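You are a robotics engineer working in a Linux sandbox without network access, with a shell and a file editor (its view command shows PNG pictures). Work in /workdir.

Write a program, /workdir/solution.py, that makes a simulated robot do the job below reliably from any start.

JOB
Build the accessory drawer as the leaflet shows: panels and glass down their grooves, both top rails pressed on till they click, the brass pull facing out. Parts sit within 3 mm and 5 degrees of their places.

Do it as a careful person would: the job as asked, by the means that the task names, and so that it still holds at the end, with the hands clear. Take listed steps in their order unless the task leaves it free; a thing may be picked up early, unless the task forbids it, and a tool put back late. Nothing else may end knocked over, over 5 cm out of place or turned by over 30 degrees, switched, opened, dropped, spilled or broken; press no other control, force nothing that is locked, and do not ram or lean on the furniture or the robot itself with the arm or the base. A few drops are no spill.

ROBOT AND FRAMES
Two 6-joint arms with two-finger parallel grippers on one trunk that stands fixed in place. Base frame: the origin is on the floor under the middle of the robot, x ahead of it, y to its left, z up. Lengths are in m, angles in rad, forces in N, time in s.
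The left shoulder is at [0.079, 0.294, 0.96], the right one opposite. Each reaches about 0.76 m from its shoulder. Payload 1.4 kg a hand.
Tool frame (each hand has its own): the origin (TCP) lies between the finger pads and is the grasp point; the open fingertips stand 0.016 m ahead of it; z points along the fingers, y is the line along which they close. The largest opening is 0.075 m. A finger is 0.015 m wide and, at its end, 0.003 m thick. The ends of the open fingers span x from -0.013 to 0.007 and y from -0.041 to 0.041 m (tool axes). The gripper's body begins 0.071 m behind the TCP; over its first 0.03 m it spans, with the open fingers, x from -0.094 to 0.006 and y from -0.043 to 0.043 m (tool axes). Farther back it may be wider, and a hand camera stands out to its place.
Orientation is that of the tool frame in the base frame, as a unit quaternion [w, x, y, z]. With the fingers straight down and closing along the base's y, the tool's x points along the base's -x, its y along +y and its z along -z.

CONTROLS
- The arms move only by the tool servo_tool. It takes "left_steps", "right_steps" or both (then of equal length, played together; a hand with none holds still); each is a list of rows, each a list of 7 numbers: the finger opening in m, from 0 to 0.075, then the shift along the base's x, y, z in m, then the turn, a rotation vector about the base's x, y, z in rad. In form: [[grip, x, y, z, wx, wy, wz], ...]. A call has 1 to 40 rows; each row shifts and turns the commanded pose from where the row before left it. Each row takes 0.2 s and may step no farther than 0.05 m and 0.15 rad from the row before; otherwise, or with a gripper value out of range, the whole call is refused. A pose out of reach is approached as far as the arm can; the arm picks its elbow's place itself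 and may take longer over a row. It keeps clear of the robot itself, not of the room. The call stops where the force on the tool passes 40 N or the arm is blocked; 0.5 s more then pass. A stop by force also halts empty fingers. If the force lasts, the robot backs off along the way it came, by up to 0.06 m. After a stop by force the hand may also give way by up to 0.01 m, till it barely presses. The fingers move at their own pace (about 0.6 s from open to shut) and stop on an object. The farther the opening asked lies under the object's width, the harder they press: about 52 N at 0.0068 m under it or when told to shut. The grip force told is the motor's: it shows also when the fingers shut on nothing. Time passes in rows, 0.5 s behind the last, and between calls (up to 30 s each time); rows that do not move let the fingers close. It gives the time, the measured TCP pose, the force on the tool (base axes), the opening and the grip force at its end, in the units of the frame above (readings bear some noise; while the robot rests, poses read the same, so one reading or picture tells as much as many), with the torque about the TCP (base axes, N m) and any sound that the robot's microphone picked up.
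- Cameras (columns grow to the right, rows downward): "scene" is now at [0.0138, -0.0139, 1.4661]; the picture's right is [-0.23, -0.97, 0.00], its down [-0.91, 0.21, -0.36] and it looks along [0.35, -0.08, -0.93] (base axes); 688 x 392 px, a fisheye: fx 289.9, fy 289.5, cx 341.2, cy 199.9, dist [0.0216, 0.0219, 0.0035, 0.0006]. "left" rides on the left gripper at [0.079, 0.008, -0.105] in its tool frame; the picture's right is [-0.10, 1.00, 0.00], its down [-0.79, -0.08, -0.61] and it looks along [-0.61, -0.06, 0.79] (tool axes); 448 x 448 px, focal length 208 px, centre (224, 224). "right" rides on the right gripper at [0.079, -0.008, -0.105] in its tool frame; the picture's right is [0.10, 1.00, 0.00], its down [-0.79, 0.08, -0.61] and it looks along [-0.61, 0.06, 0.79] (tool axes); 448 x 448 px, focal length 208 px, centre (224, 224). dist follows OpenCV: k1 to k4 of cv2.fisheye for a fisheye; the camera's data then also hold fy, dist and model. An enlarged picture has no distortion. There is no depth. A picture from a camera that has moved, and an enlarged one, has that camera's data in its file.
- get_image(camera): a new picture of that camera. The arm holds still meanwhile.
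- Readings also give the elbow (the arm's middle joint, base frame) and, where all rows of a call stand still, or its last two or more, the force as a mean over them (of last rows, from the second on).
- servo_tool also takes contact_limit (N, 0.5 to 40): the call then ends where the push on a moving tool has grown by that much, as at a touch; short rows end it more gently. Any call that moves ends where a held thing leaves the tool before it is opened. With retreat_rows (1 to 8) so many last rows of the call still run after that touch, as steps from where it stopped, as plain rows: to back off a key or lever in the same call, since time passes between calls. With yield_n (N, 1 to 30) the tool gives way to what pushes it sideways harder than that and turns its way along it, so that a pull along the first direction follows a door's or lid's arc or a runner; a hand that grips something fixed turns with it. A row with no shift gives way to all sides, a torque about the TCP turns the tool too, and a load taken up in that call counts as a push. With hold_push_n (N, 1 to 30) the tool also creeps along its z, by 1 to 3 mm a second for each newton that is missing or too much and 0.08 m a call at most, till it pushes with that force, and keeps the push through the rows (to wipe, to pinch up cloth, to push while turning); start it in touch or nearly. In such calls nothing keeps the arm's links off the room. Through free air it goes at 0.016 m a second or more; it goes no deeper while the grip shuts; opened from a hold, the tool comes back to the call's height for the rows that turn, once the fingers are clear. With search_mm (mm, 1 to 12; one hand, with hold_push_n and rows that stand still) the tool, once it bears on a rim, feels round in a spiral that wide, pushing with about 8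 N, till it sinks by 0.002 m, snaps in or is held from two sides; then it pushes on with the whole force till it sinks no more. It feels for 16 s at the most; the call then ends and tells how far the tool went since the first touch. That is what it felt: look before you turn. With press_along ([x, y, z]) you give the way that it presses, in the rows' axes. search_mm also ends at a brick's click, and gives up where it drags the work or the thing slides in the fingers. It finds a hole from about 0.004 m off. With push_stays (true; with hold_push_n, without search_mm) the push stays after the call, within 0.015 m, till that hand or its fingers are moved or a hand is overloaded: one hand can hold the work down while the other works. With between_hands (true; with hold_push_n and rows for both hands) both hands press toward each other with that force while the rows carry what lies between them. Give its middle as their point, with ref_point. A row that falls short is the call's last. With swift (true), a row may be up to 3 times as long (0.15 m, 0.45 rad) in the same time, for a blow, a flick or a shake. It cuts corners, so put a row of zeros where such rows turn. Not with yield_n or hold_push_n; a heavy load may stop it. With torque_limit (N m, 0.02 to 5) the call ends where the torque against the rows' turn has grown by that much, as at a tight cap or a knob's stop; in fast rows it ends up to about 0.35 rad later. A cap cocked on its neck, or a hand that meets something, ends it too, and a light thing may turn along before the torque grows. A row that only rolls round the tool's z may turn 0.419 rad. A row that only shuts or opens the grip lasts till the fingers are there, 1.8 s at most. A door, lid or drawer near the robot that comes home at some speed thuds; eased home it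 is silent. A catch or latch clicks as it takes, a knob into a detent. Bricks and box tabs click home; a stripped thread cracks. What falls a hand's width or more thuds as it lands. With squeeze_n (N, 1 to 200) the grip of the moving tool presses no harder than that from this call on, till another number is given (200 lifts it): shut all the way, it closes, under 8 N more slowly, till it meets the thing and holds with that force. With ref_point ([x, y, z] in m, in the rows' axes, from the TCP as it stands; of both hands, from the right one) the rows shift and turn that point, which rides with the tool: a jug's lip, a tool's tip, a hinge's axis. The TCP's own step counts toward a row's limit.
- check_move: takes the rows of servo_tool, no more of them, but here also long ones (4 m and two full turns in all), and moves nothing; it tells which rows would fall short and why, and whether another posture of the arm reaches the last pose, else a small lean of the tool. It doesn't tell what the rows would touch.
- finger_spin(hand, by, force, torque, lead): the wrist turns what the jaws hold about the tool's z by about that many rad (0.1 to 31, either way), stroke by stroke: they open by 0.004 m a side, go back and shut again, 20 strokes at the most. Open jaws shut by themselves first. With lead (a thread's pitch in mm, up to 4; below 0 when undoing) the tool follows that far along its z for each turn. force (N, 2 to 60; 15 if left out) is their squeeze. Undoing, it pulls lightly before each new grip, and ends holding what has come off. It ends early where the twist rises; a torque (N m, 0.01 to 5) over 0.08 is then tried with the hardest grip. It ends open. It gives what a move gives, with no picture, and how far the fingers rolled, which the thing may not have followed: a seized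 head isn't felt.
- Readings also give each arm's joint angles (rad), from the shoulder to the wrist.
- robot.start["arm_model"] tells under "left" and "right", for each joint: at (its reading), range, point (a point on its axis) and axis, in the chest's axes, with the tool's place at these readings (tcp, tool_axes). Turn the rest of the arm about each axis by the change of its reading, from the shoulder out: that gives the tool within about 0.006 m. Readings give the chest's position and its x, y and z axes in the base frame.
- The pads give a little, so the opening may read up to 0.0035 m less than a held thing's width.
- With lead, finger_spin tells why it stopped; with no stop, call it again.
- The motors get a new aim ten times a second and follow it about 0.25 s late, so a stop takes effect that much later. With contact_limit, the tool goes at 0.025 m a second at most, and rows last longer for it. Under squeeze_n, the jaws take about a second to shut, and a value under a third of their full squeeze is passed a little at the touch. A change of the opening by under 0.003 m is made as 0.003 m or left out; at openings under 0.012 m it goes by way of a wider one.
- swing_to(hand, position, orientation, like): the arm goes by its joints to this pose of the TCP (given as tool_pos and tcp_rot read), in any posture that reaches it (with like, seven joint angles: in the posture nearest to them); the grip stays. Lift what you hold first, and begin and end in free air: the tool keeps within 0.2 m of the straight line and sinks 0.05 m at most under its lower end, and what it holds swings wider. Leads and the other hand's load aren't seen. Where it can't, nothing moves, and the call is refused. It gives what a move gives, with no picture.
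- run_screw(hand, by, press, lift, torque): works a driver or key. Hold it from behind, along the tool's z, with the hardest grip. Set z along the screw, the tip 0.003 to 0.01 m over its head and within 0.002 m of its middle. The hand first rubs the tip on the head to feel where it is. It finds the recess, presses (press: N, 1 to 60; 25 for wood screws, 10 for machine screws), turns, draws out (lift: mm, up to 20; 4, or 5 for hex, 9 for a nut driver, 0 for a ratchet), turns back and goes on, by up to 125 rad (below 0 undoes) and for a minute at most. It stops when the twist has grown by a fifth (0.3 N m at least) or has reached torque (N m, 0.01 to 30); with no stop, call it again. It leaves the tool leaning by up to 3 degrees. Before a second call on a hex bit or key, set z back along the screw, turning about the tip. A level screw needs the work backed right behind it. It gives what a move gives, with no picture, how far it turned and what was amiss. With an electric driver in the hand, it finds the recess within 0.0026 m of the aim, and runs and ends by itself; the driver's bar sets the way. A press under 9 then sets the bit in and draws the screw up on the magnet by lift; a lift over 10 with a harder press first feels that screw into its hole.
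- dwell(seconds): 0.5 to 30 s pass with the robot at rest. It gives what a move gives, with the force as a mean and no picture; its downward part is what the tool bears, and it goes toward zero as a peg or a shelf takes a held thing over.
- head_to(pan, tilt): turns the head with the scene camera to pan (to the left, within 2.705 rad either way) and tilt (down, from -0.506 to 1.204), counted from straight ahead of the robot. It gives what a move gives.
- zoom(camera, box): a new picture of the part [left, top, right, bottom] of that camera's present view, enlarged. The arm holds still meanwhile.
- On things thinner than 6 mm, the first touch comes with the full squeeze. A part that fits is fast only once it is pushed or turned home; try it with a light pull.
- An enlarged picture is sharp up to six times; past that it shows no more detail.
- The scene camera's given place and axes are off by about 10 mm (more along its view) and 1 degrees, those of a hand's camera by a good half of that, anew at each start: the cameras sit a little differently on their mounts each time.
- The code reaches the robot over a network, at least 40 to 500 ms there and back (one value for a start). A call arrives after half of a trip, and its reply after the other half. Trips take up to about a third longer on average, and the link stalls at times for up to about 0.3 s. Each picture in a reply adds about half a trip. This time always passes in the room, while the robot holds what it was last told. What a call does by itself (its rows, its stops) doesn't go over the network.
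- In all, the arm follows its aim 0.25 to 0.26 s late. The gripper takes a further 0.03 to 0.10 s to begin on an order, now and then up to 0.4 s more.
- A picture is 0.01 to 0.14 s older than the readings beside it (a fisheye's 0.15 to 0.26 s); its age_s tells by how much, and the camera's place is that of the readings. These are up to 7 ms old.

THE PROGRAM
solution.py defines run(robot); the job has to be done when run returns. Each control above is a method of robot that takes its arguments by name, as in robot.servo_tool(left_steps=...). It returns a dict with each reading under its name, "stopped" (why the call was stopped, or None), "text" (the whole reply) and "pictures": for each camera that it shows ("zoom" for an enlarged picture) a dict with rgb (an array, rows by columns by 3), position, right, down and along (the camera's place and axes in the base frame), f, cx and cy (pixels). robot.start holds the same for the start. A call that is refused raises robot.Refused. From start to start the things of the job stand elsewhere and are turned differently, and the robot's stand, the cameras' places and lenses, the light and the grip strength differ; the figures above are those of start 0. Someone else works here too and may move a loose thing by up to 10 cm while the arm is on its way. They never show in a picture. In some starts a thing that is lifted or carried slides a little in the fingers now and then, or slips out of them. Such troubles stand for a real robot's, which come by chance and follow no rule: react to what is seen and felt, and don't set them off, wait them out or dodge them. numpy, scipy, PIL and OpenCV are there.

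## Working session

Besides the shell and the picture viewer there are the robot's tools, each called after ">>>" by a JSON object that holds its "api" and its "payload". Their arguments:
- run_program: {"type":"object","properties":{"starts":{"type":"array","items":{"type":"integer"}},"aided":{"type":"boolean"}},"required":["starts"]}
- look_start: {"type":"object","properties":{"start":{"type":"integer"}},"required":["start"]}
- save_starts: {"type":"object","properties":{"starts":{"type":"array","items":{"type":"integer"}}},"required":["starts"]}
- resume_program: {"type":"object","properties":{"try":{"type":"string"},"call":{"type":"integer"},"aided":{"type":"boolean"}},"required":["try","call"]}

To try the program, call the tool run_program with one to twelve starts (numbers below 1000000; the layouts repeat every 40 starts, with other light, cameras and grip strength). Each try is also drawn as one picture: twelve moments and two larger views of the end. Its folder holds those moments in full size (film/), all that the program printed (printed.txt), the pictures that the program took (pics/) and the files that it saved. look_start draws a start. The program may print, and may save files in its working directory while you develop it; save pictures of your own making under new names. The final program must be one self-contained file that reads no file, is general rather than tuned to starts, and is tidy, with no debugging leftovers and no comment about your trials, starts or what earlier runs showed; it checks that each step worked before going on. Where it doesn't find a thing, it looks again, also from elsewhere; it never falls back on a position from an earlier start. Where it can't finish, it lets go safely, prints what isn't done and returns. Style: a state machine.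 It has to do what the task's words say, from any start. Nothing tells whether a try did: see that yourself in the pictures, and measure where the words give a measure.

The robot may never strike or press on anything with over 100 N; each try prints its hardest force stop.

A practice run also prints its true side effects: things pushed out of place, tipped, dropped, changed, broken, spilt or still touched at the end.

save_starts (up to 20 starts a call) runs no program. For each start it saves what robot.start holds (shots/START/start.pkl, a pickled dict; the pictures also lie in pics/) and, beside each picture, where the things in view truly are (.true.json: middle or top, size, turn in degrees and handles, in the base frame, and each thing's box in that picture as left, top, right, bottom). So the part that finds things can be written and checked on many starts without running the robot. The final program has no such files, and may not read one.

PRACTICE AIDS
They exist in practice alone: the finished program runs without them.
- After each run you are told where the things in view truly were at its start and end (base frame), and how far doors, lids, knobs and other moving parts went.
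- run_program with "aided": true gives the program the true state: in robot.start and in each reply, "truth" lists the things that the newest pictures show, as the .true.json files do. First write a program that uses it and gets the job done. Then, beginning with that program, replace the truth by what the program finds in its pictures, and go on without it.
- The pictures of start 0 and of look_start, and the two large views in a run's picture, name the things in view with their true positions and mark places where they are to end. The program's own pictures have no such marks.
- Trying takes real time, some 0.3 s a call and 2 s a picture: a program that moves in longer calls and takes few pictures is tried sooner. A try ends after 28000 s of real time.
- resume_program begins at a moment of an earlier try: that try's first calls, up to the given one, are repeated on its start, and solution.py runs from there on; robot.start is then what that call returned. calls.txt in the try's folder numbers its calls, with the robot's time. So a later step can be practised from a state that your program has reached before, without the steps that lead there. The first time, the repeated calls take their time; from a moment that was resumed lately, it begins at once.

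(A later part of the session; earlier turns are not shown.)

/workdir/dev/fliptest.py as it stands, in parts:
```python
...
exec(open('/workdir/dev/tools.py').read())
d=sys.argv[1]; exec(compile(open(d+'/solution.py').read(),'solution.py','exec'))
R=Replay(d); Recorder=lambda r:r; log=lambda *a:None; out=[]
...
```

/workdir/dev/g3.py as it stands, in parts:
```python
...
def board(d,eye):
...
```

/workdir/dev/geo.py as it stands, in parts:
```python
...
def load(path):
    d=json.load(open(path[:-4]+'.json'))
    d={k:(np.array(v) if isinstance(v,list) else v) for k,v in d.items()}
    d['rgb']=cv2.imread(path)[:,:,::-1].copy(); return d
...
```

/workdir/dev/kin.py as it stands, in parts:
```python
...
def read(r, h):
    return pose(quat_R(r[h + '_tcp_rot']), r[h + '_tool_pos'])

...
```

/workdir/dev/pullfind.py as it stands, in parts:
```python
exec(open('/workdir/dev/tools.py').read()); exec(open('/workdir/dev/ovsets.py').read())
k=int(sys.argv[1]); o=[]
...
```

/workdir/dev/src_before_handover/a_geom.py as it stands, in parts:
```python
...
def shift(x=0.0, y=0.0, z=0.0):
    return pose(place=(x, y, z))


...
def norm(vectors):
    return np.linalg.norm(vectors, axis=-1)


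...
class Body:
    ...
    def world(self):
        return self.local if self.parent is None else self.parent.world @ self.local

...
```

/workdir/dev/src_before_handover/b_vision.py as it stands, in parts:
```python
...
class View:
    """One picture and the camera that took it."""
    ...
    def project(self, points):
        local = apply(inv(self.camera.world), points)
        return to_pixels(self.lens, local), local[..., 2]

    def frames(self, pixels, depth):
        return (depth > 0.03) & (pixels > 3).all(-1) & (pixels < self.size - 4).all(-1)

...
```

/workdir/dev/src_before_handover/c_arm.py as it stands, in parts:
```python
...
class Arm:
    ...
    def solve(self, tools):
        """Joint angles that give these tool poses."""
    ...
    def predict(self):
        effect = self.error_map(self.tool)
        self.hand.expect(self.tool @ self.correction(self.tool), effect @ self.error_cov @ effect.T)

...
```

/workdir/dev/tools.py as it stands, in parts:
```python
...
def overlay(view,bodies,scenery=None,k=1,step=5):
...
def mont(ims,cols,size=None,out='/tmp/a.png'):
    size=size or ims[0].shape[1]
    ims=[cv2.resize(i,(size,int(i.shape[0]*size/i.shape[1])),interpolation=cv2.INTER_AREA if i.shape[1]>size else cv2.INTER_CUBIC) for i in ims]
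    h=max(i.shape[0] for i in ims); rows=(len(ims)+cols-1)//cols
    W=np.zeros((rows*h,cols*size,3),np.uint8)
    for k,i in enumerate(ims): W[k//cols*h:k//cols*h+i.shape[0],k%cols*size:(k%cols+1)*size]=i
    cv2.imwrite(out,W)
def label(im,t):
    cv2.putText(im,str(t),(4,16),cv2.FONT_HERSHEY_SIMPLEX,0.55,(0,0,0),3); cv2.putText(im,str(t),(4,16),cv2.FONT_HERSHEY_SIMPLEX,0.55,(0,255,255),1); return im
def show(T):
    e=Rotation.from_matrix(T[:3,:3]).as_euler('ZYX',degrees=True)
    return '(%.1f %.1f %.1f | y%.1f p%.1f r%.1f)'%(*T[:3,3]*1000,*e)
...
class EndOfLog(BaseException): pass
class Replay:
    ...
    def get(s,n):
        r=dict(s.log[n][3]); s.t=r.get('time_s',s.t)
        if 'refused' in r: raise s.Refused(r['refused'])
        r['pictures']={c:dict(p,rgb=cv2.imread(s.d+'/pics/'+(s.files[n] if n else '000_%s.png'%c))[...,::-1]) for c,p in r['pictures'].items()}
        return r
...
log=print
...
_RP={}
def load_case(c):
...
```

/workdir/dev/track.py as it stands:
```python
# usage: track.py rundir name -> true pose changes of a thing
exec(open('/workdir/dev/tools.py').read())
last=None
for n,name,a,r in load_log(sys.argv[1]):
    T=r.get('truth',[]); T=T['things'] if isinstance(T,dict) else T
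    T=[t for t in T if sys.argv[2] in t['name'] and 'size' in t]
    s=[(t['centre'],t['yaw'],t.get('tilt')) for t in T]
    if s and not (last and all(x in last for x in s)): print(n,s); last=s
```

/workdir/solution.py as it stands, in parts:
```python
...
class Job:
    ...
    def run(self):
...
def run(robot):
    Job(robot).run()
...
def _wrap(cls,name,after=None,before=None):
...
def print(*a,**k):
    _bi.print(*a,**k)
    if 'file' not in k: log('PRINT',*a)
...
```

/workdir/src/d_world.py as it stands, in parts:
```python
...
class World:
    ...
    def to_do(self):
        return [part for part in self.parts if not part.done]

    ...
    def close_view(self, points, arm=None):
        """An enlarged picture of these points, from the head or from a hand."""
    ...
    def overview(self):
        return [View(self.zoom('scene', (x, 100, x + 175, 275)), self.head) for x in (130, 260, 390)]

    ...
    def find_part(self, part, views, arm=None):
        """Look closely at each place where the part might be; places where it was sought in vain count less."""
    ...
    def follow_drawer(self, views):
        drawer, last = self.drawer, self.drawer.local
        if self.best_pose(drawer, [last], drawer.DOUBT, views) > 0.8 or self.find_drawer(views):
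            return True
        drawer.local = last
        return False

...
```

>>> {"api": "run_program", "payload": {"starts": [0,3,5,9,12,17,21,25,26,30], "aided": true}}

```text
start 0: the program ran to its end; ended at 349 s after 230 calls; force stops 0; side effects: none; picture: runs/025_start0/film.png
truly, at the start (base frame, m): drawer floor middle [0.565, 0.002, 0.796], turned -85.0 degrees; side panel middle [0.561, 0.221, 0.784], turned -91.0 degrees; side panel middle [0.562, 0.286, 0.784], turned -91.0 degrees; back panel middle [0.526, -0.273, 0.784], turned -1.0 degrees; glass pane middle [0.526, -0.208, 0.784], turned -1.0 degrees; brass pull middle [0.368, 0.165, 0.756], turned 153.0 degrees; top rail middle [0.587, 0.441, 0.754], turned -157.0 degrees; top rail middle [0.532, -0.431, 0.754], turned 68.0 degrees; grey work board middle [0.529, 0.007, 0.752], turned -91.0 degrees
truly, at the end (base frame, m): drawer floor middle [0.528, 0.008, 0.796], turned -122.0 degrees; side panel middle [0.455, -0.111, 0.8], turned -122.0 degrees; side panel middle [0.559, 0.321, 0.765], turned 89.0 degrees; back panel middle [0.612, -0.044, 0.8], turned 58.0 degrees; glass pane middle [0.526, -0.208, 0.784], turned -1.0 degrees; brass pull middle [0.368, 0.165, 0.756], turned 153.0 degrees; top rail middle [0.587, 0.441, 0.754], turned -157.0 degrees; top rail middle [0.532, -0.431, 0.754], turned 68.0 degrees
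carry: TEST let go of second side panel
Not done: second side panel, glass pane, first top rail, second top rail, brass pull.

start 3: the program ran to its end; ended at 128 s after 93 calls; force stops 0; side effects: none; picture: runs/025_start3/film.png
truly, at the start (base frame, m): drawer floor middle [0.425, -0.141, 0.796], turned -91.0 degrees; side panel middle [0.457, 0.074, 0.784], turned -91.0 degrees; side panel middle [0.458, 0.139, 0.784], turned -91.0 degrees; back panel middle [0.422, -0.421, 0.784], turned -1.0 degrees; glass pane middle [0.423, -0.356, 0.784], turned -1.0 degrees; brass pull middle [0.269, -0.2, 0.756], turned -47.0 degrees; top rail middle [0.426, 0.286, 0.756], turned 124.0 degrees; top rail middle [0.386, -0.567, 0.754], turned 62.0 degrees; grey work board middle [0.425, -0.141, 0.752], turned -91.0 degrees; white lounge t-shirt middle [0.738, -0.233, 0.784], its own corners (two of the hem, then the upper outer ends) [[0.832, -0.225, 0.743], [0.728, -0.251, 0.742], [0.819, -0.104, 0.752], [0.807, -0.292, 0.741]], the middle of its top edge [0.628, -0.201, 0.745], 12% lying open
truly, at the end (base frame, m): drawer floor middle [0.421, -0.141, 0.796], turned -48.0 degrees; side panel middle [0.457, 0.074, 0.784], turned -91.0 degrees; side panel middle [0.458, 0.139, 0.784], turned -91.0 degrees; back panel middle [0.429, -0.429, 0.798], turned -1.0 degrees; glass pane middle [0.423, -0.356, 0.784], turned -1.0 degrees; brass pull middle [0.269, -0.2, 0.756], turned -47.0 degrees; top rail middle [0.426, 0.286, 0.756], turned 124.0 degrees; top rail middle [0.387, -0.567, 0.754], turned 62.0 degrees
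carry: TEST let go of back panel
Not done: back panel, first side panel, second side panel, glass pane, first top rail, second top rail, brass pull.

start 5: the program ran to its end; ended at 188 s after 161 calls; force stops 0; side effects: none; picture: runs/025_start5/film.png
truly, at the start (base frame, m): drawer floor middle [0.429, -0.092, 0.796], turned -91.0 degrees; side panel middle [0.463, 0.123, 0.784], turned -91.0 degrees; side panel middle [0.463, 0.188, 0.784], turned -91.0 degrees; back panel middle [0.425, -0.372, 0.784], turned -1.0 degrees; glass pane middle [0.426, -0.307, 0.784], turned -1.0 degrees; brass pull middle [0.274, 0.118, 0.758], turned -154.0 degrees; top rail middle [0.459, 0.319, 0.758], turned 35.0 degrees; top rail middle [0.454, -0.451, 0.762], turned -105.0 degrees; grey work board middle [0.429, -0.092, 0.752], turned -91.0 degrees
truly, at the end (base frame, m): drawer floor middle [0.381, -0.09, 0.796], turned -133.0 degrees; side panel middle [0.444, 0.115, 0.798], turned -91.0 degrees; side panel middle [0.463, 0.188, 0.784], turned -91.0 degrees; back panel middle [0.454, -0.158, 0.8], turned 47.0 degrees; glass pane middle [0.426, -0.307, 0.784], turned -1.0 degrees; brass pull middle [0.274, 0.118, 0.758], turned -154.0 degrees; top rail middle [0.459, 0.319, 0.758], turned 35.0 degrees; top rail middle [0.454, -0.451, 0.762], turned -105.0 degrees
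carry: TEST let go of first side panel
Not done: first side panel, second side panel, glass pane, first top rail, second top rail, brass pull.

start 9: the program ran to its end; ended at 244 s after 169 calls; force stops 0; side effects: none; picture: runs/025_start9/film.png
truly, at the start (base frame, m): drawer floor middle [0.41, -0.123, 0.796], turned 79.0 degrees; side panel middle [0.419, 0.111, 0.784], turned -91.0 degrees; side panel middle [0.419, 0.176, 0.784], turned -91.0 degrees; back panel middle [0.384, -0.384, 0.784], turned -1.0 degrees; glass pane middle [0.385, -0.319, 0.784], turned -1.0 degrees; brass pull middle [0.233, 0.098, 0.756], turned 18.0 degrees; top rail middle [0.404, 0.339, 0.755], turned 38.0 degrees; top rail middle [0.371, -0.514, 0.754], turned -176.0 degrees; grey work board middle [0.387, -0.104, 0.752], turned -91.0 degrees
truly, at the end (base frame, m): drawer floor middle [0.41, -0.123, 0.796], turned 79.0 degrees; side panel middle [0.411, 0.14, 0.774], turned -91.0 degrees; side panel middle [0.419, 0.179, 0.784], turned -91.0 degrees; back panel middle [0.312, -0.106, 0.8], turned 79.0 degrees; glass pane middle [0.385, -0.319, 0.784], turned -1.0 degrees; brass pull middle [0.233, 0.098, 0.756], turned 18.0 degrees; top rail middle [0.404, 0.339, 0.755], turned 38.0 degrees; top rail middle [0.371, -0.514, 0.754], turned -176.0 degrees
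carry: the right arm was stopped: stopped in row 4 (right hand): the held thing left the tool; the commanded pose is now the measured one
plan: no hand can bring the first side panel to its place
plan: no hand can bring the first side panel to its place
plan: no hand can bring the first side panel to its place
plan: no hand can bring the first side panel to its place
plan: no hand can bring the first side panel to its place
plan: no hand can bring the first side panel to its place
plan: no hand can bring the first side panel to its place
Not done: first side panel, second side panel, glass pane, first top rail, second top rail, brass pull.

start 12: the program ran to its end; ended at 318 s after 248 calls; force stops 9, the hardest at 73 N; side effects: none; picture: runs/025_start12/film.png
truly, at the start (base frame, m): drawer floor middle [0.473, -0.058, 0.796], turned 81.0 degrees; side panel middle [0.468, 0.151, 0.784], turned -90.0 degrees; side panel middle [0.468, 0.216, 0.784], turned -90.0 degrees; back panel middle [0.44, -0.344, 0.784], turned 0.0 degrees; glass pane middle [0.44, -0.279, 0.784], turned 0.0 degrees; brass pull middle [0.297, -0.023, 0.756], turned -3.0 degrees; top rail middle [0.479, 0.363, 0.754], turned -125.0 degrees; top rail middle [0.35, -0.454, 0.76], turned 108.0 degrees; grey work board middle [0.439, -0.064, 0.752], turned -90.0 degrees
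truly, at the end (base frame, m): drawer floor middle [0.473, -0.058, 0.796], turned 81.0 degrees; side panel middle [0.469, 0.151, 0.784], turned -90.0 degrees; side panel middle [0.468, 0.216, 0.784], turned -90.0 degrees; back panel middle [0.449, -0.344, 0.784], turned 0.0 degrees; glass pane middle [0.44, -0.276, 0.784], turned 0.0 degrees; brass pull middle [0.302, -0.026, 0.756], turned -17.0 degrees; top rail middle [0.479, 0.363, 0.754], turned -125.0 degrees; top rail middle [0.351, -0.455, 0.76], turned 107.0 degrees
lay_down: the right arm was stopped: stopped in row 8 (right hand): the force on the tool passed its limit at 44 N (the readings are from after the stop); the commanded pose is now the measured one
lay_down: the right arm was stopped: stopped in row 8 (right hand): the force on the tool passed its limit at 43 N (the readings are from after the stop); the commanded pose is now the measured one
lay_down: the right arm was stopped: stopped in row 8 (right hand): the force on the tool passed its limit at 43 N (the readings are from after the stop); the commanded pose is now the measured one
lay_down: the right arm was stopped: stopped in row 8 (right hand): the force on the tool passed its limit at 73 N (the readings are from after the stop); the commanded pose is now the measured one
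lay_down: the right arm was stopped: stopped in row 3 (right hand): the force on the tool passed its limit at 40 N (the readings are from after the stop); the commanded pose is now the measured one
lay_down: the right arm was stopped: stopped in row 11 (right hand): the force on the tool passed its limit at 40 N (the readings are from after the stop); the commanded pose is now the measured one
lay_down: the right arm was stopped: stopped in row 8 (right hand): the force on the tool passed its limit at 61 N (the readings are from after the stop); the commanded pose is now the measured one
lay_down: the right arm was stopped: stopped in row 6 (right hand): the force on the tool passed its limit at 42 N (the readings are from after the stop); the commanded pose is now the measured one
lay_down: the right arm was stopped: stopped in row 11 (right hand): the force on the tool passed its limit at 41 N (the readings are from after the stop); the commanded pose is now the measured one
Not done: back panel, first side panel, second side panel, glass pane, first top rail, second top rail, brass pull.

start 17: the program ran to its end; ended at 306 s after 217 calls; force stops 0; side effects: none; picture: runs/025_start17/film.png
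truly, at the start (base frame, m): drawer floor middle [0.416, -0.13, 0.796], turned -90.0 degrees; side panel middle [0.448, 0.085, 0.784], turned -90.0 degrees; side panel middle [0.448, 0.15, 0.784], turned -90.0 degrees; back panel middle [0.414, -0.41, 0.784], turned 0.0 degrees; glass pane middle [0.414, -0.345, 0.784], turned 0.0 degrees; brass pull middle [0.267, 0.055, 0.756], turned -103.0 degrees; top rail middle [0.478, 0.276, 0.754], turned -48.0 degrees; top rail middle [0.437, -0.553, 0.756], turned -130.0 degrees; grey work board middle [0.416, -0.13, 0.752], turned -90.0 degrees
truly, at the end (base frame, m): drawer floor middle [0.416, -0.13, 0.796], turned -90.0 degrees; side panel middle [0.415, -0.269, 0.8], turned -90.0 degrees; side panel middle [0.418, 0.009, 0.8], turned -91.0 degrees; back panel middle [0.515, -0.132, 0.8], turned 90.0 degrees; glass pane middle [0.402, -0.388, 0.764], turned 0.0 degrees; brass pull middle [0.267, 0.055, 0.756], turned -103.0 degrees; top rail middle [0.478, 0.276, 0.754], turned -48.0 degrees; top rail middle [0.437, -0.553, 0.756], turned -130.0 degrees
carry: TEST let go of glass pane
Not done: glass pane, first top rail, second top rail, brass pull.

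start 21: the program ran to its end; ended at 196 s after 128 calls; force stops 0; side effects: none; picture: runs/025_start21/film.png
truly, at the start (base frame, m): drawer floor middle [0.496, -0.225, 0.796], turned 3.0 degrees; side panel middle [0.503, 0.036, 0.784], turned -89.0 degrees; side panel middle [0.503, 0.101, 0.784], turned -89.0 degrees; back panel middle [0.478, -0.46, 0.784], turned 1.0 degrees; glass pane middle [0.477, -0.395, 0.784], turned 1.0 degrees; brass pull middle [0.354, 0.122, 0.756], turned 135.0 degrees; top rail middle [0.487, 0.238, 0.754], turned -111.0 degrees; top rail middle [0.488, -0.604, 0.754], turned 88.0 degrees; grey work board middle [0.475, -0.18, 0.752], turned -89.0 degrees
truly, at the end (base frame, m): drawer floor middle [0.426, -0.181, 0.796], turned 147.0 degrees; side panel middle [0.503, 0.036, 0.784], turned -89.0 degrees; side panel middle [0.503, 0.101, 0.784], turned -89.0 degrees; back panel middle [0.487, -0.452, 0.798], turned 1.0 degrees; glass pane middle [0.477, -0.395, 0.784], turned 1.0 degrees; brass pull middle [0.353, 0.122, 0.756], turned 135.0 degrees; top rail middle [0.486, 0.239, 0.754], turned -111.0 degrees; top rail middle [0.488, -0.603, 0.754], turned 88.0 degrees
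carry: TEST let go of back panel
Not done: back panel, first side panel, second side panel, glass pane, first top rail, second top rail, brass pull.

start 25: the program ran to its end; ended at 315 s after 262 calls; force stops 0; side effects: none; picture: runs/025_start25/film.png
truly, at the start (base frame, m): drawer floor middle [0.565, 0.006, 0.796], turned -82.0 degrees; side panel middle [0.555, 0.226, 0.784], turned -90.0 degrees; side panel middle [0.556, 0.291, 0.784], turned -90.0 degrees; back panel middle [0.521, -0.269, 0.784], turned 0.0 degrees; glass pane middle [0.521, -0.204, 0.784], turned 0.0 degrees; brass pull middle [0.498, 0.428, 0.756], turned 4.0 degrees; top rail middle [0.526, 0.366, 0.762], turned -90.0 degrees; top rail middle [0.468, -0.366, 0.762], turned 55.0 degrees; grey work board middle [0.523, 0.011, 0.752], turned -90.0 degrees
truly, at the end (base frame, m): drawer floor middle [0.473, 0.011, 0.796], turned -124.0 degrees; side panel middle [0.394, -0.104, 0.8], turned -124.0 degrees; side panel middle [0.551, 0.126, 0.8], turned -124.0 degrees; back panel middle [0.555, -0.045, 0.8], turned 56.0 degrees; glass pane middle [0.523, -0.194, 0.795], turned 0.0 degrees; brass pull middle [0.498, 0.428, 0.756], turned 4.0 degrees; top rail middle [0.526, 0.366, 0.762], turned -90.0 degrees; top rail middle [0.468, -0.366, 0.762], turned 55.0 degrees
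carry: TEST let go of glass pane
Not done: glass pane, first top rail, second top rail, brass pull.

start 26: the program ran to its end; ended at 300 s after 236 calls; force stops 0; side effects: none; picture: runs/025_start26/film.png
truly, at the start (base frame, m): drawer floor middle [0.38, -0.172, 0.796], turned 160.0 degrees; side panel middle [0.408, 0.076, 0.784], turned -91.0 degrees; side panel middle [0.409, 0.141, 0.784], turned -91.0 degrees; back panel middle [0.366, -0.419, 0.784], turned -1.0 degrees; glass pane middle [0.367, -0.354, 0.784], turned -1.0 degrees; brass pull middle [0.238, 0.204, 0.756], turned -174.0 degrees; top rail middle [0.459, 0.275, 0.754], turned 89.0 degrees; top rail middle [0.315, -0.569, 0.754], turned -11.0 degrees; grey work board middle [0.372, -0.139, 0.752], turned -91.0 degrees
truly, at the end (base frame, m): drawer floor middle [0.38, -0.172, 0.796], turned 160.0 degrees; side panel middle [0.51, -0.219, 0.8], turned -20.0 degrees; side panel middle [0.249, -0.125, 0.8], turned 160.0 degrees; back panel middle [0.346, -0.265, 0.8], turned -20.0 degrees; glass pane middle [0.347, -0.346, 0.798], turned -1.0 degrees; brass pull middle [0.238, 0.204, 0.756], turned -174.0 degrees; top rail middle [0.459, 0.275, 0.754], turned 89.0 degrees; top rail middle [0.315, -0.569, 0.754], turned -11.0 degrees
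carry: TEST let go of glass pane
Not done: glass pane, first top rail, second top rail, brass pull.

start 30: the program ran to its end; ended at 324 s after 213 calls; force stops 0; side effects: none; picture: runs/025_start30/film.png
truly, at the start (base frame, m): drawer floor middle [0.37, -0.1, 0.796], turned -90.0 degrees; side panel middle [0.4, 0.115, 0.784], turned -90.0 degrees; side panel middle [0.4, 0.18, 0.784], turned -90.0 degrees; back panel middle [0.37, -0.38, 0.784], turned 0.0 degrees; glass pane middle [0.37, -0.315, 0.784], turned 0.0 degrees; brass pull middle [0.206, 0.231, 0.756], turned -101.0 degrees; top rail middle [0.421, 0.318, 0.754], turned 101.0 degrees; top rail middle [0.389, -0.463, 0.76], turned -69.0 degrees; grey work board middle [0.37, -0.1, 0.752], turned -90.0 degrees; white lounge t-shirt middle [0.688, -0.182, 0.784], its own corners (two of the hem, then the upper outer ends) [[0.782, -0.174, 0.743], [0.678, -0.2, 0.742], [0.769, -0.053, 0.752], [0.757, -0.242, 0.741]], the middle of its top edge [0.578, -0.15, 0.745], 12% lying open; olive lounge shorts middle [0.699, 0.135, 0.77], its own corners (two of the hem, then the upper outer ends) [[0.748, 0.126, 0.741], [0.744, 0.237, 0.741], [0.627, 0.26, 0.744], [0.602, 0.118, 0.743]], the middle of its top edge [0.676, 0.216, 0.741], 19% lying open
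truly, at the end (base frame, m): drawer floor middle [0.37, -0.1, 0.796], turned -90.0 degrees; side panel middle [0.371, -0.238, 0.8], turned -90.0 degrees; side panel middle [0.37, 0.039, 0.8], turned -90.0 degrees; back panel middle [0.469, -0.099, 0.8], turned 90.0 degrees; glass pane middle [0.361, -0.362, 0.762], turned 0.0 degrees; brass pull middle [0.206, 0.231, 0.756], turned -101.0 degrees; top rail middle [0.421, 0.318, 0.754], turned 101.0 degrees; top rail middle [0.389, -0.463, 0.76], turned -69.0 degrees
carry: TEST let go of glass pane
Not done: glass pane, first top rail, second top rail, brass pull.
```

```bash
cd /workdir && export OMP_NUM_THREADS=1; grep -v "best .* \(side\|back\|glass\)" runs/025_start12/dbg.txt | sed -n 8,75p | cut -c1-170; python3 dev/track.py runs/025_start12 pull | head -20
```

```text
   18 best drawer floor 0.94 (460.8 -50.5 748.0 | y81.8 p0.0 r-0.0)
   18 best drawer floor 0.83 (461.1 -50.7 748.0 | y-98.3 p-0.0 r0.0)
18 10s LOOK_ROUND
   21 best drawer floor 0.89 (460.9 -50.6 748.0 | y81.7 p0.0 r-0.0)
   22 best back panel 0.92 (372.8 -44.0 760.9 | y82.0 p-0.6 r118.1)
   25 best glass pane 0.95 (430.7 -272.6 783.5 | y0.8 p0.1 r-0.4)
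   26 best first top rail 0.83 (345.1 -454.4 751.5 | y16.7 p-1.3 r7.6)
   27 best second top rail 0.98 (462.8 371.7 752.3 | y145.2 p0.3 r0.3)
   28 best brass pull 0.91 (285.1 -17.1 755.0 | y-2.3 p-0.1 r15.3)
   28 best brass pull 0.92 (285.2 -17.1 754.8 | y-2.3 p-0.1 r15.4)
28 10s PLAN
TASK brass pull right to board take (1.9 0.0 15.6 | y180.0 p-7.0 r180.0) goal (260.0 -45.0 8.3 | y0.0 p0.0 r16.0) ()
28 10s APPROACH
   31 obs r[3.2 1.2 -1.3|9.1 -5.4 3.9] M 84
   31 best brass pull 0.92 (285.2 -15.9 755.0 | y-2.5 p-0.8 r16.4)
   31 best brass pull 0.91 (285.2 -15.9 754.9 | y-2.5 p-0.9 r16.4)
31 46s DESCEND
   34 obs r[3.0 1.3 -1.2|9.8 -6.8 3.1] M 73/91 T 85/88 d[0.4 0.2 -0.1|0.3 -0.7 -0.3]
   37 obs r[3.0 1.3 -1.2|9.2 -7.9 2.4] M 83/94 T 82/91 d[0.6 -0.3 0.6|0.3 0.4 -0.5]
37 52s GRASP
   grip 0.0239
38 54s LIFT
   42 obs r[2.9 1.3 -1.3|9.3 -7.2 4.4] M 81/90/93 T 77/89/76 d[-0.1 0.2 0.3|-0.4 0.2 0.9]
43 59s CARRY
   47 obsn r[2.1 0.8 -1.2|11.5 -10.2 -2.5] M 79/40/83 T 71/91/27 d[0.0 0.9 0.2|-0.3 0.1 0.1]
47 65s LAY_DOWN
PRINT lay_down: the right arm was stopped: stopped in row 8 (right hand): the force on the tool passed its limit at 44 N (the readings are from after the stop); the comma
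48 71s RECOVER
   grip 0.0239
49 72s REGAIN
   54 best drawer floor 0.90 (461.0 -50.6 748.0 | y81.8 p0.0 r-0.0)
   57 obs r[2.1 0.8 -1.0|10.7 -10.8 -0.4] M 82/59/85 T 84/94/75 d[-0.0 0.1 0.1|0.0 0.0 0.1]
57 75s CARRY
   61 obsn r[1.9 1.2 -1.2|12.4 -10.2 -2.8] M 80/25/83 T 80/93/59 d[0.1 0.0 -0.1|-0.0 -0.0 -0.1]
61 77s LAY_DOWN
PRINT lay_down: the right arm was stopped: stopped in row 8 (right hand): the force on the tool passed its limit at 43 N (the readings are from after the stop); the comma
62 81s RECOVER
   grip 0.0239
63 82s REGAIN
   68 best drawer floor 0.90 (461.0 -50.6 748.0 | y81.8 p0.0 r-0.0)
   71 obs r[2.2 0.8 -1.0|10.9 -10.8 -0.5] M 83/50/84 T 86/94/80 d[-0.0 -0.0 0.1|0.0 0.0 0.0]
71 85s CARRY
   75 obsn r[1.8 1.1 -1.2|11.2 -9.8 -1.7] M 74/28/82 T 81/93/83 d[0.1 0.1 -0.1|-0.0 -0.0 -0.1]
75 88s LAY_DOWN
PRINT lay_down: the right arm was stopped: stopped in row 8 (right hand): the force on the tool passed its limit at 43 N (the readings are from after the stop); the comma
76 93s RECOVER
   grip 0.0239
77 94s REGAIN
   82 best drawer floor 0.90 (461.1 -50.6 748.0 | y81.8 p0.0 r-0.0)
   85 obs r[2.0 0.8 -1.1|11.0 -10.8 -0.9] M 84/48/84 T 85/96/80 d[-0.0 -0.2 0.0|0.1 0.1 -0.0]
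85 97s CARRY
   89 obs r[2.9 1.3 -1.2|9.2 -7.1 3.3] M 85/84/91 T 81/92/73 d[0.0 -0.4 0.4|0.1 0.1 0.2]
89 104s LAY_DOWN
91 108s RELEASE
   grip 0.0399
93 111s LOOK_ROUND
   97 best drawer floor 0.89 (461.1 -50.6 748.0 | y81.8 p0.0 r-0.0)
   98 best back panel 0.92 (373.0 -44.2 761.0 | y82.1 p-0.8 r118.2)
   101 best glass pane 0.94 (430.6 -269.5 783.4 | y0.7 p0.1 r-5.6)
   102 best first top rail 0.98 (343.1 -449.4 759.6 | y18.2 p-3.3 r8.2)
   103 best second top rail 0.97 (462.4 371.3 752.8 | y145.2 p0.4 r0.3)
   104 best brass pull 0.93 (285.0 -17.8 754.5 | y-3.1 p0.4 r15.3)
   104 best brass pull 0.94 (285.1 -17.8 754.2 | y-3.1 p0.4 r15.3)
104 116s PLAN
TASK brass pull right to board take (1.9 0.0 15.6 | y180.0 p-7.0 r180.0) goal (260.0 -45.0 8.3 | y0.0 p0.0 r16.0) ()
104 116s APPROACH
   107 obs r[3.1 1.6 -1.1|8.9 -5.9 3.3] M 82
   107 best brass pull 0.94 (284.5 -17.3 755.6 | y-3.2 p-0.1 r16.6)
0 [([0.297, -0.023, 0.756], -3.0, 16)]
39 [([0.294, -0.026, 0.785], -3.0, 16)]
43 [([0.331, 0.052, 0.787], -3.0, 16)]
44 [([0.395, -0.307, 0.811], -89.0, 18)]
48 [([0.392, -0.303, 0.811], -90.0, 18)]
49 [([0.397, -0.308, 0.81], -90.0, 19)]
50 [([0.397, -0.306, 0.809], -90.0, 19)]
51 [([0.396, -0.31, 0.834], -90.0, 18)]
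58 [([0.398, -0.315, 0.812], -89.0, 18)]
62 [([0.395, -0.306, 0.813], -89.0, 19)]
63 [([0.399, -0.31, 0.811], -89.0, 19)]
64 [([0.398, -0.309, 0.81], -89.0, 19)]
65 [([0.397, -0.313, 0.835], -89.0, 18)]
72 [([0.4, -0.316, 0.812], -90.0, 18)]
74 [([0.4, -0.315, 0.812], -90.0, 18)]
76 [([0.396, -0.309, 0.811], -90.0, 18)]
77 [([0.4, -0.312, 0.811], -90.0, 18)]
78 [([0.4, -0.311, 0.811], -89.0, 19)]
79 [([0.4, -0.315, 0.834], -90.0, 18)]
86 [([0.304, -0.027, 0.789], -3.0, 15)]
```

```bash
cd /workdir && export OMP_NUM_THREADS=1; sed -n 1,8p runs/025_start12/dbg.txt | cut -c1-120;  grep -m12 "best back" runs/025_start12/dbg.txt | cut -c1-120; for s in 0 3 5 9 17 21 25 26 30; do echo == $s; n=$(grep -m1 -o "let go of.*" runs/025_start$s/dbg.txt | cut -d' ' -f4-5); [ -z "$n" ] && n="first side"; sed -n '/TEST let go\|left the tool/,/PLAN/p' runs/025_start$s/dbg.txt | grep "best $n" | head -12| cut -c1-120; python3 dev/track.py runs/025_start$s $(echo $n | sed 's/first \|second //; s/ .*//') | tail -1; done
```

```text
0 0s WAKE
4 8s SURVEY
   8 best drawer floor 0.87 (461.0 -50.8 748.0 | y81.8 p0.0 r-0.0)
   9 best back panel 0.78 (431.4 -338.1 783.7 | y0.8 p-0.1 r-0.1)
   10 best back panel 0.80 (431.3 -337.9 784.1 | y0.8 p-0.1 r-0.2)
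   11 best back panel 0.92 (373.1 -44.1 760.9 | y82.0 p-0.4 r117.7)
   12 best first side panel 0.97 (454.0 158.6 783.6 | y0.9 p0.1 r-0.1)
   13 best second side panel 0.97 (453.0 223.6 783.6 | y0.9 p0.0 r-0.0)
   9 best back panel 0.78 (431.4 -338.1 783.7 | y0.8 p-0.1 r-0.1)
   10 best back panel 0.80 (431.3 -337.9 784.1 | y0.8 p-0.1 r-0.2)
   11 best back panel 0.92 (373.1 -44.1 760.9 | y82.0 p-0.4 r117.7)
   22 best back panel 0.92 (372.8 -44.0 760.9 | y82.0 p-0.6 r118.1)
   98 best back panel 0.92 (373.0 -44.2 761.0 | y82.1 p-0.8 r118.2)
   174 best back panel 0.92 (373.1 -44.1 761.1 | y82.2 p-0.9 r118.2)
== 0
   223 best second side panel 0.15 (552.9 271.0 865.5 | y-0.5 p0.8 r-2.1)
   224 best second side panel 0.19 (555.5 299.3 783.7 | y-0.8 p0.0 r2.0)
   225 best second side panel 0.54 (532.8 281.2 783.6 | y-0.8 p0.0 r22.6)
   226 best second side panel 0.99 (549.8 325.5 766.2 | y179.3 p-0.1 r91.8)
214 [([0.455, -0.111, 0.8], -122.0, 0), ([0.559, 0.321, 0.765], 89.0, 92)]
== 3
   81 best back panel 0.30 (440.7 -438.2 870.0 | y-0.4 p-0.0 r-6.0)
   82 best back panel 0.89 (445.5 -443.1 783.9 | y-0.4 p0.0 r0.6)
   83 best back panel 0.99 (440.9 -435.5 796.0 | y-0.1 p-0.4 r-0.1)
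   84 best back panel 0.65 (359.6 -185.0 768.4 | y132.2 p4.7 r97.3)
   85 best back panel 0.59 (382.6 -205.8 764.8 | y132.8 p0.1 r83.2)
   86 best back panel 0.72 (480.0 -98.7 765.4 | y132.9 p-0.1 r66.8)
   87 best back panel 0.74 (468.6 -119.2 763.7 | y132.4 p1.3 r68.4)
72 [([0.429, -0.429, 0.798], -1.0, 0)]
== 5
   150 best first side panel 0.72 (414.2 108.6 843.8 | y-1.3 p0.9 r0.8)
   151 best first side panel 0.87 (441.4 118.6 783.6 | y-1.4 p-0.1 r-0.3)
   152 best first side panel 0.98 (438.8 117.5 790.1 | y-1.5 p-0.6 r-0.2)
   153 best first side panel 0.70 (332.0 -11.2 765.6 | y47.3 p-2.1 r105.9)
   154 best first side panel 0.76 (287.8 -58.2 765.1 | y47.0 p-0.9 r106.1)
   155 best first side panel 0.48 (671.2 299.7 768.2 | y1.0 p3.3 r-87.7)
   156 best first side panel 0.65 (301.3 -44.2 764.2 | y46.6 p0.6 r106.4)
144 [([0.444, 0.115, 0.798], -91.0, 0), ([0.463, 0.188, 0.784], -91.0, 0)]
== 9
   107 best first side panel 0.17 (429.5 96.4 882.7 | y-0.4 p0.1 r-2.1)
   108 best first side panel 0.50 (429.3 97.1 782.3 | y-0.5 p-0.0 r8.7)
   109 best first side panel 0.50 (409.4 105.1 783.6 | y-0.5 p-0.0 r8.7)
   110 best first side panel 0.99 (423.1 139.1 772.1 | y179.5 p0.3 r71.4)
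99 [([0.411, 0.14, 0.774], -91.0, 71), ([0.419, 0.179, 0.784], -91.0, 6)]
== 17
   208 best glass pane 0.15 (385.6 -347.9 874.8 | y-1.5 p0.4 r1.8)
   209 best glass pane 0.27 (397.6 -343.5 782.5 | y-1.8 p-0.1 r-8.0)
   210 best glass pane 0.42 (419.2 -353.8 784.5 | y-1.3 p-0.2 r-24.9)
   210 best glass pane 0.41 (419.3 -353.3 784.3 | y-1.3 p-0.2 r-25.8)
   211 best glass pane 0.91 (385.5 -396.9 763.1 | y178.7 p0.2 r-90.1)
   211 best glass pane 0.91 (385.7 -397.1 762.7 | y178.8 p0.2 r-90.1)
   212 best glass pane 0.90 (385.0 -396.4 764.1 | y178.7 p0.1 r-90.3)
   212 best glass pane 0.90 (385.3 -396.7 763.4 | y178.7 p0.2 r-90.2)
   213 best glass pane 0.93 (385.9 -397.3 762.2 | y178.8 p0.3 r-89.9)
   213 best glass pane 0.93 (385.9 -397.4 762.1 | y178.8 p0.3 r-89.9)
   214 best glass pane 0.70 (357.2 -394.4 766.8 | y178.9 p0.4 r-90.8)
   214 best glass pane 0.70 (357.3 -394.6 766.5 | y178.9 p0.4 r-90.8)
199 [([0.402, -0.388, 0.764], 0.0, 90)]
== 21
   116 best back panel 0.33 (493.9 -456.8 866.2 | y1.1 p-0.0 r4.4)
   117 best back panel 0.77 (494.6 -454.1 783.7 | y1.1 p0.1 r0.9)
   118 best back panel 0.98 (496.4 -447.9 792.7 | y1.5 p-0.5 r0.3)
   119 best back panel 0.75 (461.1 -135.6 763.9 | y147.6 p1.5 r78.0)
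   120 best back panel 0.42 (368.3 -223.1 767.0 | y147.9 p0.4 r89.7)
   121 best back panel 0.49 (412.5 -223.5 765.7 | y147.9 p-0.4 r89.8)
   122 best back panel 0.65 (386.6 -207.2 769.2 | y148.0 p2.5 r90.2)
108 [([0.487, -0.452, 0.798], 1.0, 0)]
== 25
   253 best glass pane 0.14 (528.1 -207.9 872.5 | y1.2 p0.2 r-6.6)
   254 best glass pane 0.52 (516.4 -197.5 783.5 | y-0.7 p-0.0 r-3.6)
   255 best glass pane 0.77 (520.8 -206.1 782.7 | y-0.6 p-0.2 r-16.3)
   255 best glass pane 0.76 (521.0 -206.1 782.6 | y-0.6 p-0.3 r-16.3)
   256 best glass pane 0.68 (373.0 302.5 763.1 | y89.1 p0.4 r-58.7)
   256 best glass pane 0.65 (373.0 302.4 763.0 | y89.0 p0.5 r-58.6)
   257 best glass pane 0.69 (371.9 247.4 763.9 | y89.2 p0.0 r-58.9)
   257 best glass pane 0.68 (371.8 247.4 763.9 | y89.2 p0.1 r-58.7)
   258 best glass pane 0.65 (372.2 212.6 762.8 | y88.7 p1.2 r-59.1)
   258 best glass pane 0.65 (372.2 212.7 762.9 | y88.7 p1.2 r-59.1)
   259 best glass pane 0.65 (372.4 280.4 763.0 | y88.8 p1.1 r-58.2)
   259 best glass pane 0.65 (372.3 280.4 763.0 | y88.7 p1.1 r-58.0)
244 [([0.523, -0.194, 0.795], 0.0, 28)]
== 26
   227 best glass pane 0.24 (342.6 -345.7 876.1 | y-1.6 p0.7 r-0.7)
   228 best glass pane 0.83 (352.1 -357.3 783.6 | y-1.3 p0.1 r0.6)
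   229 best glass pane 0.91 (347.4 -354.6 788.7 | y-1.0 p-0.6 r0.3)
   230 best glass pane 0.68 (351.4 -365.1 770.7 | y178.3 p-0.9 r-125.6)
   230 best glass pane 0.61 (351.4 -365.1 770.7 | y-1.6 p0.8 r-54.4)
   231 best glass pane 0.31 (383.1 -381.2 771.9 | y177.2 p-3.0 r-88.7)
   231 best glass pane 0.31 (383.2 -381.2 771.9 | y177.2 p-3.1 r-88.6)
   232 best glass pane 0.69 (320.3 -370.4 761.3 | y177.4 p-2.9 r-123.3)
   232 best glass pane 0.69 (320.2 -370.2 761.3 | y177.4 p-2.9 r-123.5)
   233 best glass pane 0.72 (354.3 -369.4 762.1 | y-0.2 p-2.2 r125.4)
   233 best glass pane 0.72 (354.3 -369.4 762.1 | y-0.2 p-2.1 r125.4)
218 [([0.347, -0.346, 0.798], -1.0, 0)]
== 30
   204 best glass pane 0.19 (377.2 -331.8 864.8 | y-0.1 p0.8 r-0.3)
   205 best glass pane 0.30 (383.0 -313.5 782.3 | y0.2 p-0.0 r-8.0)
   206 best glass pane 0.50 (384.0 -325.2 783.7 | y0.2 p-0.1 r-25.9)
   206 best glass pane 0.50 (384.0 -325.2 783.8 | y0.2 p-0.1 r-25.9)
   207 best glass pane 0.77 (371.8 -368.6 767.7 | y179.2 p-1.6 r-59.5)
   207 best glass pane 0.76 (371.7 -368.1 768.6 | y179.3 p-1.5 r-60.3)
   208 best glass pane 0.73 (370.8 -367.6 769.3 | y179.0 p-2.0 r-59.2)
   208 best glass pane 0.75 (371.0 -367.6 769.5 | y179.0 p-2.0 r-60.1)
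   209 best glass pane 0.51 (400.5 -368.2 767.9 | y-179.8 p0.0 r-58.6)
   209 best glass pane 0.50 (400.4 -368.2 768.0 | y-179.7 p0.1 r-58.8)
   210 best glass pane 0.61 (342.2 -368.6 767.6 | y1.9 p-2.8 r58.4)
   210 best glass pane 0.59 (342.2 -368.4 767.9 | y1.8 p-2.7 r58.7)
195 [([0.361, -0.362, 0.762], 0.0, 71)]
```

```bash
cd /workdir && export OMP_NUM_THREADS=1; cat > dev/snap.py <<'E'
# usage: snap.py rundir call -> dev/snaps/NAME_call.pkl : the world as it stood when refresh began after this call
exec(open('/workdir/dev/tools.py').read())
d=sys.argv[1]; N=int(sys.argv[2])
exec(compile(open(d+'/solution.py').read(),'solution.py','exec'))
R=Replay(d); Recorder=lambda r:r; log=lambda *a:None
def snap(w):
    if R.n>=N:
        B=[w.head,w.board,w.drawer]+w.parts+[b for a in w.arms for b in a.bodies]
        os.makedirs('/workdir/dev/snaps',exist_ok=True)
        pickle.dump(dict(d=d,n=R.n,local=[b.local for b in B],parent=[None if b.parent is None else B.index(b.parent) for b in B],found=[p.found for p in w.parts],done=[p.done for p in w.parts],
          tool=[a.tool for a in w.arms],load=[None,None],ns=[],cams=[],error=[(a.error,a.error_cov) for a in w.arms]),open('/workdir/dev/snaps/%s_%d.pkl'%(os.path.basename(d),N),'wb')); raise EndOfLog()
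_wrap(World,'refresh',None,snap)
try: run(R)
except EndOfLog as e: _bi.print(d,'end',e,R.n)
E
(for a in "0 214" "5 144" "17 199" "25 244" ; do set -- $a; python3 dev/snap.py runs/025_start$1 $2 | tail -1; done;  python3 dev/snap.py runs/024_start35 73 | tail -1; python3 dev/snap.py runs/024_start66 89 | tail -1 ) & (for a in "3 72" "9 99" "21 108" "26 218" "30 195" "12 10"; do set -- $a; python3 dev/snap.py runs/025_start$1 $2 | tail -1; done; python3 dev/snap.py runs/024_start60 146 | tail -1); wait; ls dev/snaps
```

```text
runs/025_start3 end  77
runs/025_start9 end  103
runs/025_start0 end  219
runs/025_start21 end  112
runs/025_start5 end  146
runs/025_start26 end  223
runs/025_start17 end  204
runs/025_start30 end  200
runs/025_start12 end  18
runs/025_start25 end  249
runs/024_start35 end  77
runs/024_start60 end  150
runs/024_start66 end  93
024_start35_73.pkl
024_start60_146.pkl
024_start66_89.pkl
025_start0_214.pkl
025_start12_10.pkl
025_start17_199.pkl
025_start21_108.pkl
025_start25_244.pkl
025_start26_218.pkl
025_start30_195.pkl
025_start3_72.pkl
025_start5_144.pkl
025_start9_99.pkl
```

```bash
cd /workdir && export OMP_NUM_THREADS=1; cat >> dev/tools.py <<'E'
def load_snap(f):
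    c=pickle.load(open(f,'rb')); w,B,_=load_case(c); R=_RP[c['d']]; pics=[]
    for a,(e,ec),t in zip(w.arms,c['error'],c['tool']): a.error,a.error_cov=e,ec; a.angles=a.solve(t); a.predict()
    for n in range(c['n']+1,len(R.log)):
        if R.log[n][1]!='zoom': break
        pics.append(R.get(n)['pictures']['zoom'])
    views=[View(p,w.head) for p in pics[:20]]
    def cv(points,arm=None):
        def sc(v):
            px,dp=v.project(points); return v.frames(px,dp).mean()*3+np.ptp(px,axis=0).max()/v.size[0]-norm(px.mean(0)/v.size-0.5)
        return max(views,key=sc)
    w.close_view=cv; w.overview=lambda: views[:3]
    return w
E
cat > dev/fallen.py <<'E'
# finds the dropped panel in each snapshot; writes dev/snaps2/ with the found poses
exec(open('/workdir/dev/tools.py').read())
ims=[]
for f in sorted(glob.glob('/workdir/dev/snaps/*.pkl')):
    if [a for a in sys.argv[1:] if a!='v'] and not any(a in f for a in sys.argv[1:] if a!='v'): continue
    w=load_snap(f); views=w.overview(); w.follow_drawer(views); p=w.to_do[0]
    if '12_10' in f: p.local=w.board.world@p.rack
    else:
        class T: origin=shift(9)
        p.failures=[T]
    rp=w.resting_pose; out=[]
    def g(*a):
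        r=rp(*a); out.append('%.2f'%r+(show(p.world)+'\n' if 'v' in sys.argv else '')); return r
    w.resting_pose=g; t=time.time(); w.find_part(p,views); print(os.path.basename(f),show(p.world),' '.join(out),'%.0fs'%(time.time()-t))
    v=w.close_view(p.box); ims.append(label(overlay(v,[p],w.things,step=12),os.path.basename(f)))
mont(ims,min(len(ims),4),600 if len(ims)<3 else 320)
E
python3 dev/fallen.py t25_ t30_ v
```

```text
025_start25_244.pkl (525.3 -196.6 789.8 | y-0.6 p-0.3 r-27.8) 0.14(528.1 -207.9 872.5 | y1.2 p0.2 r-6.6)
 0.51(516.3 -197.5 783.5 | y-0.7 p-0.0 r-3.6)
 0.90(525.3 -196.6 789.8 | y-0.6 p-0.3 r-27.8)
 2s
025_start30_195.pkl (371.7 -368.1 768.6 | y179.3 p-1.5 r-60.3) 0.19(377.2 -331.8 864.8 | y-0.1 p0.8 r-0.3)
 0.33(384.1 -313.6 782.3 | y0.2 p-0.0 r-8.2)
 0.51(384.3 -325.1 783.6 | y0.0 p0.2 r-25.9)
 0.76(371.7 -368.1 768.6 | y179.3 p-1.5 r-60.3)
 0.75(371.0 -367.6 769.5 | y179.0 p-2.0 r-60.1)
 0.50(400.4 -368.2 768.0 | y-179.7 p0.1 r-58.8)
 0.62(344.5 -373.7 760.0 | y0.4 p-0.4 r70.4)
 7s
```

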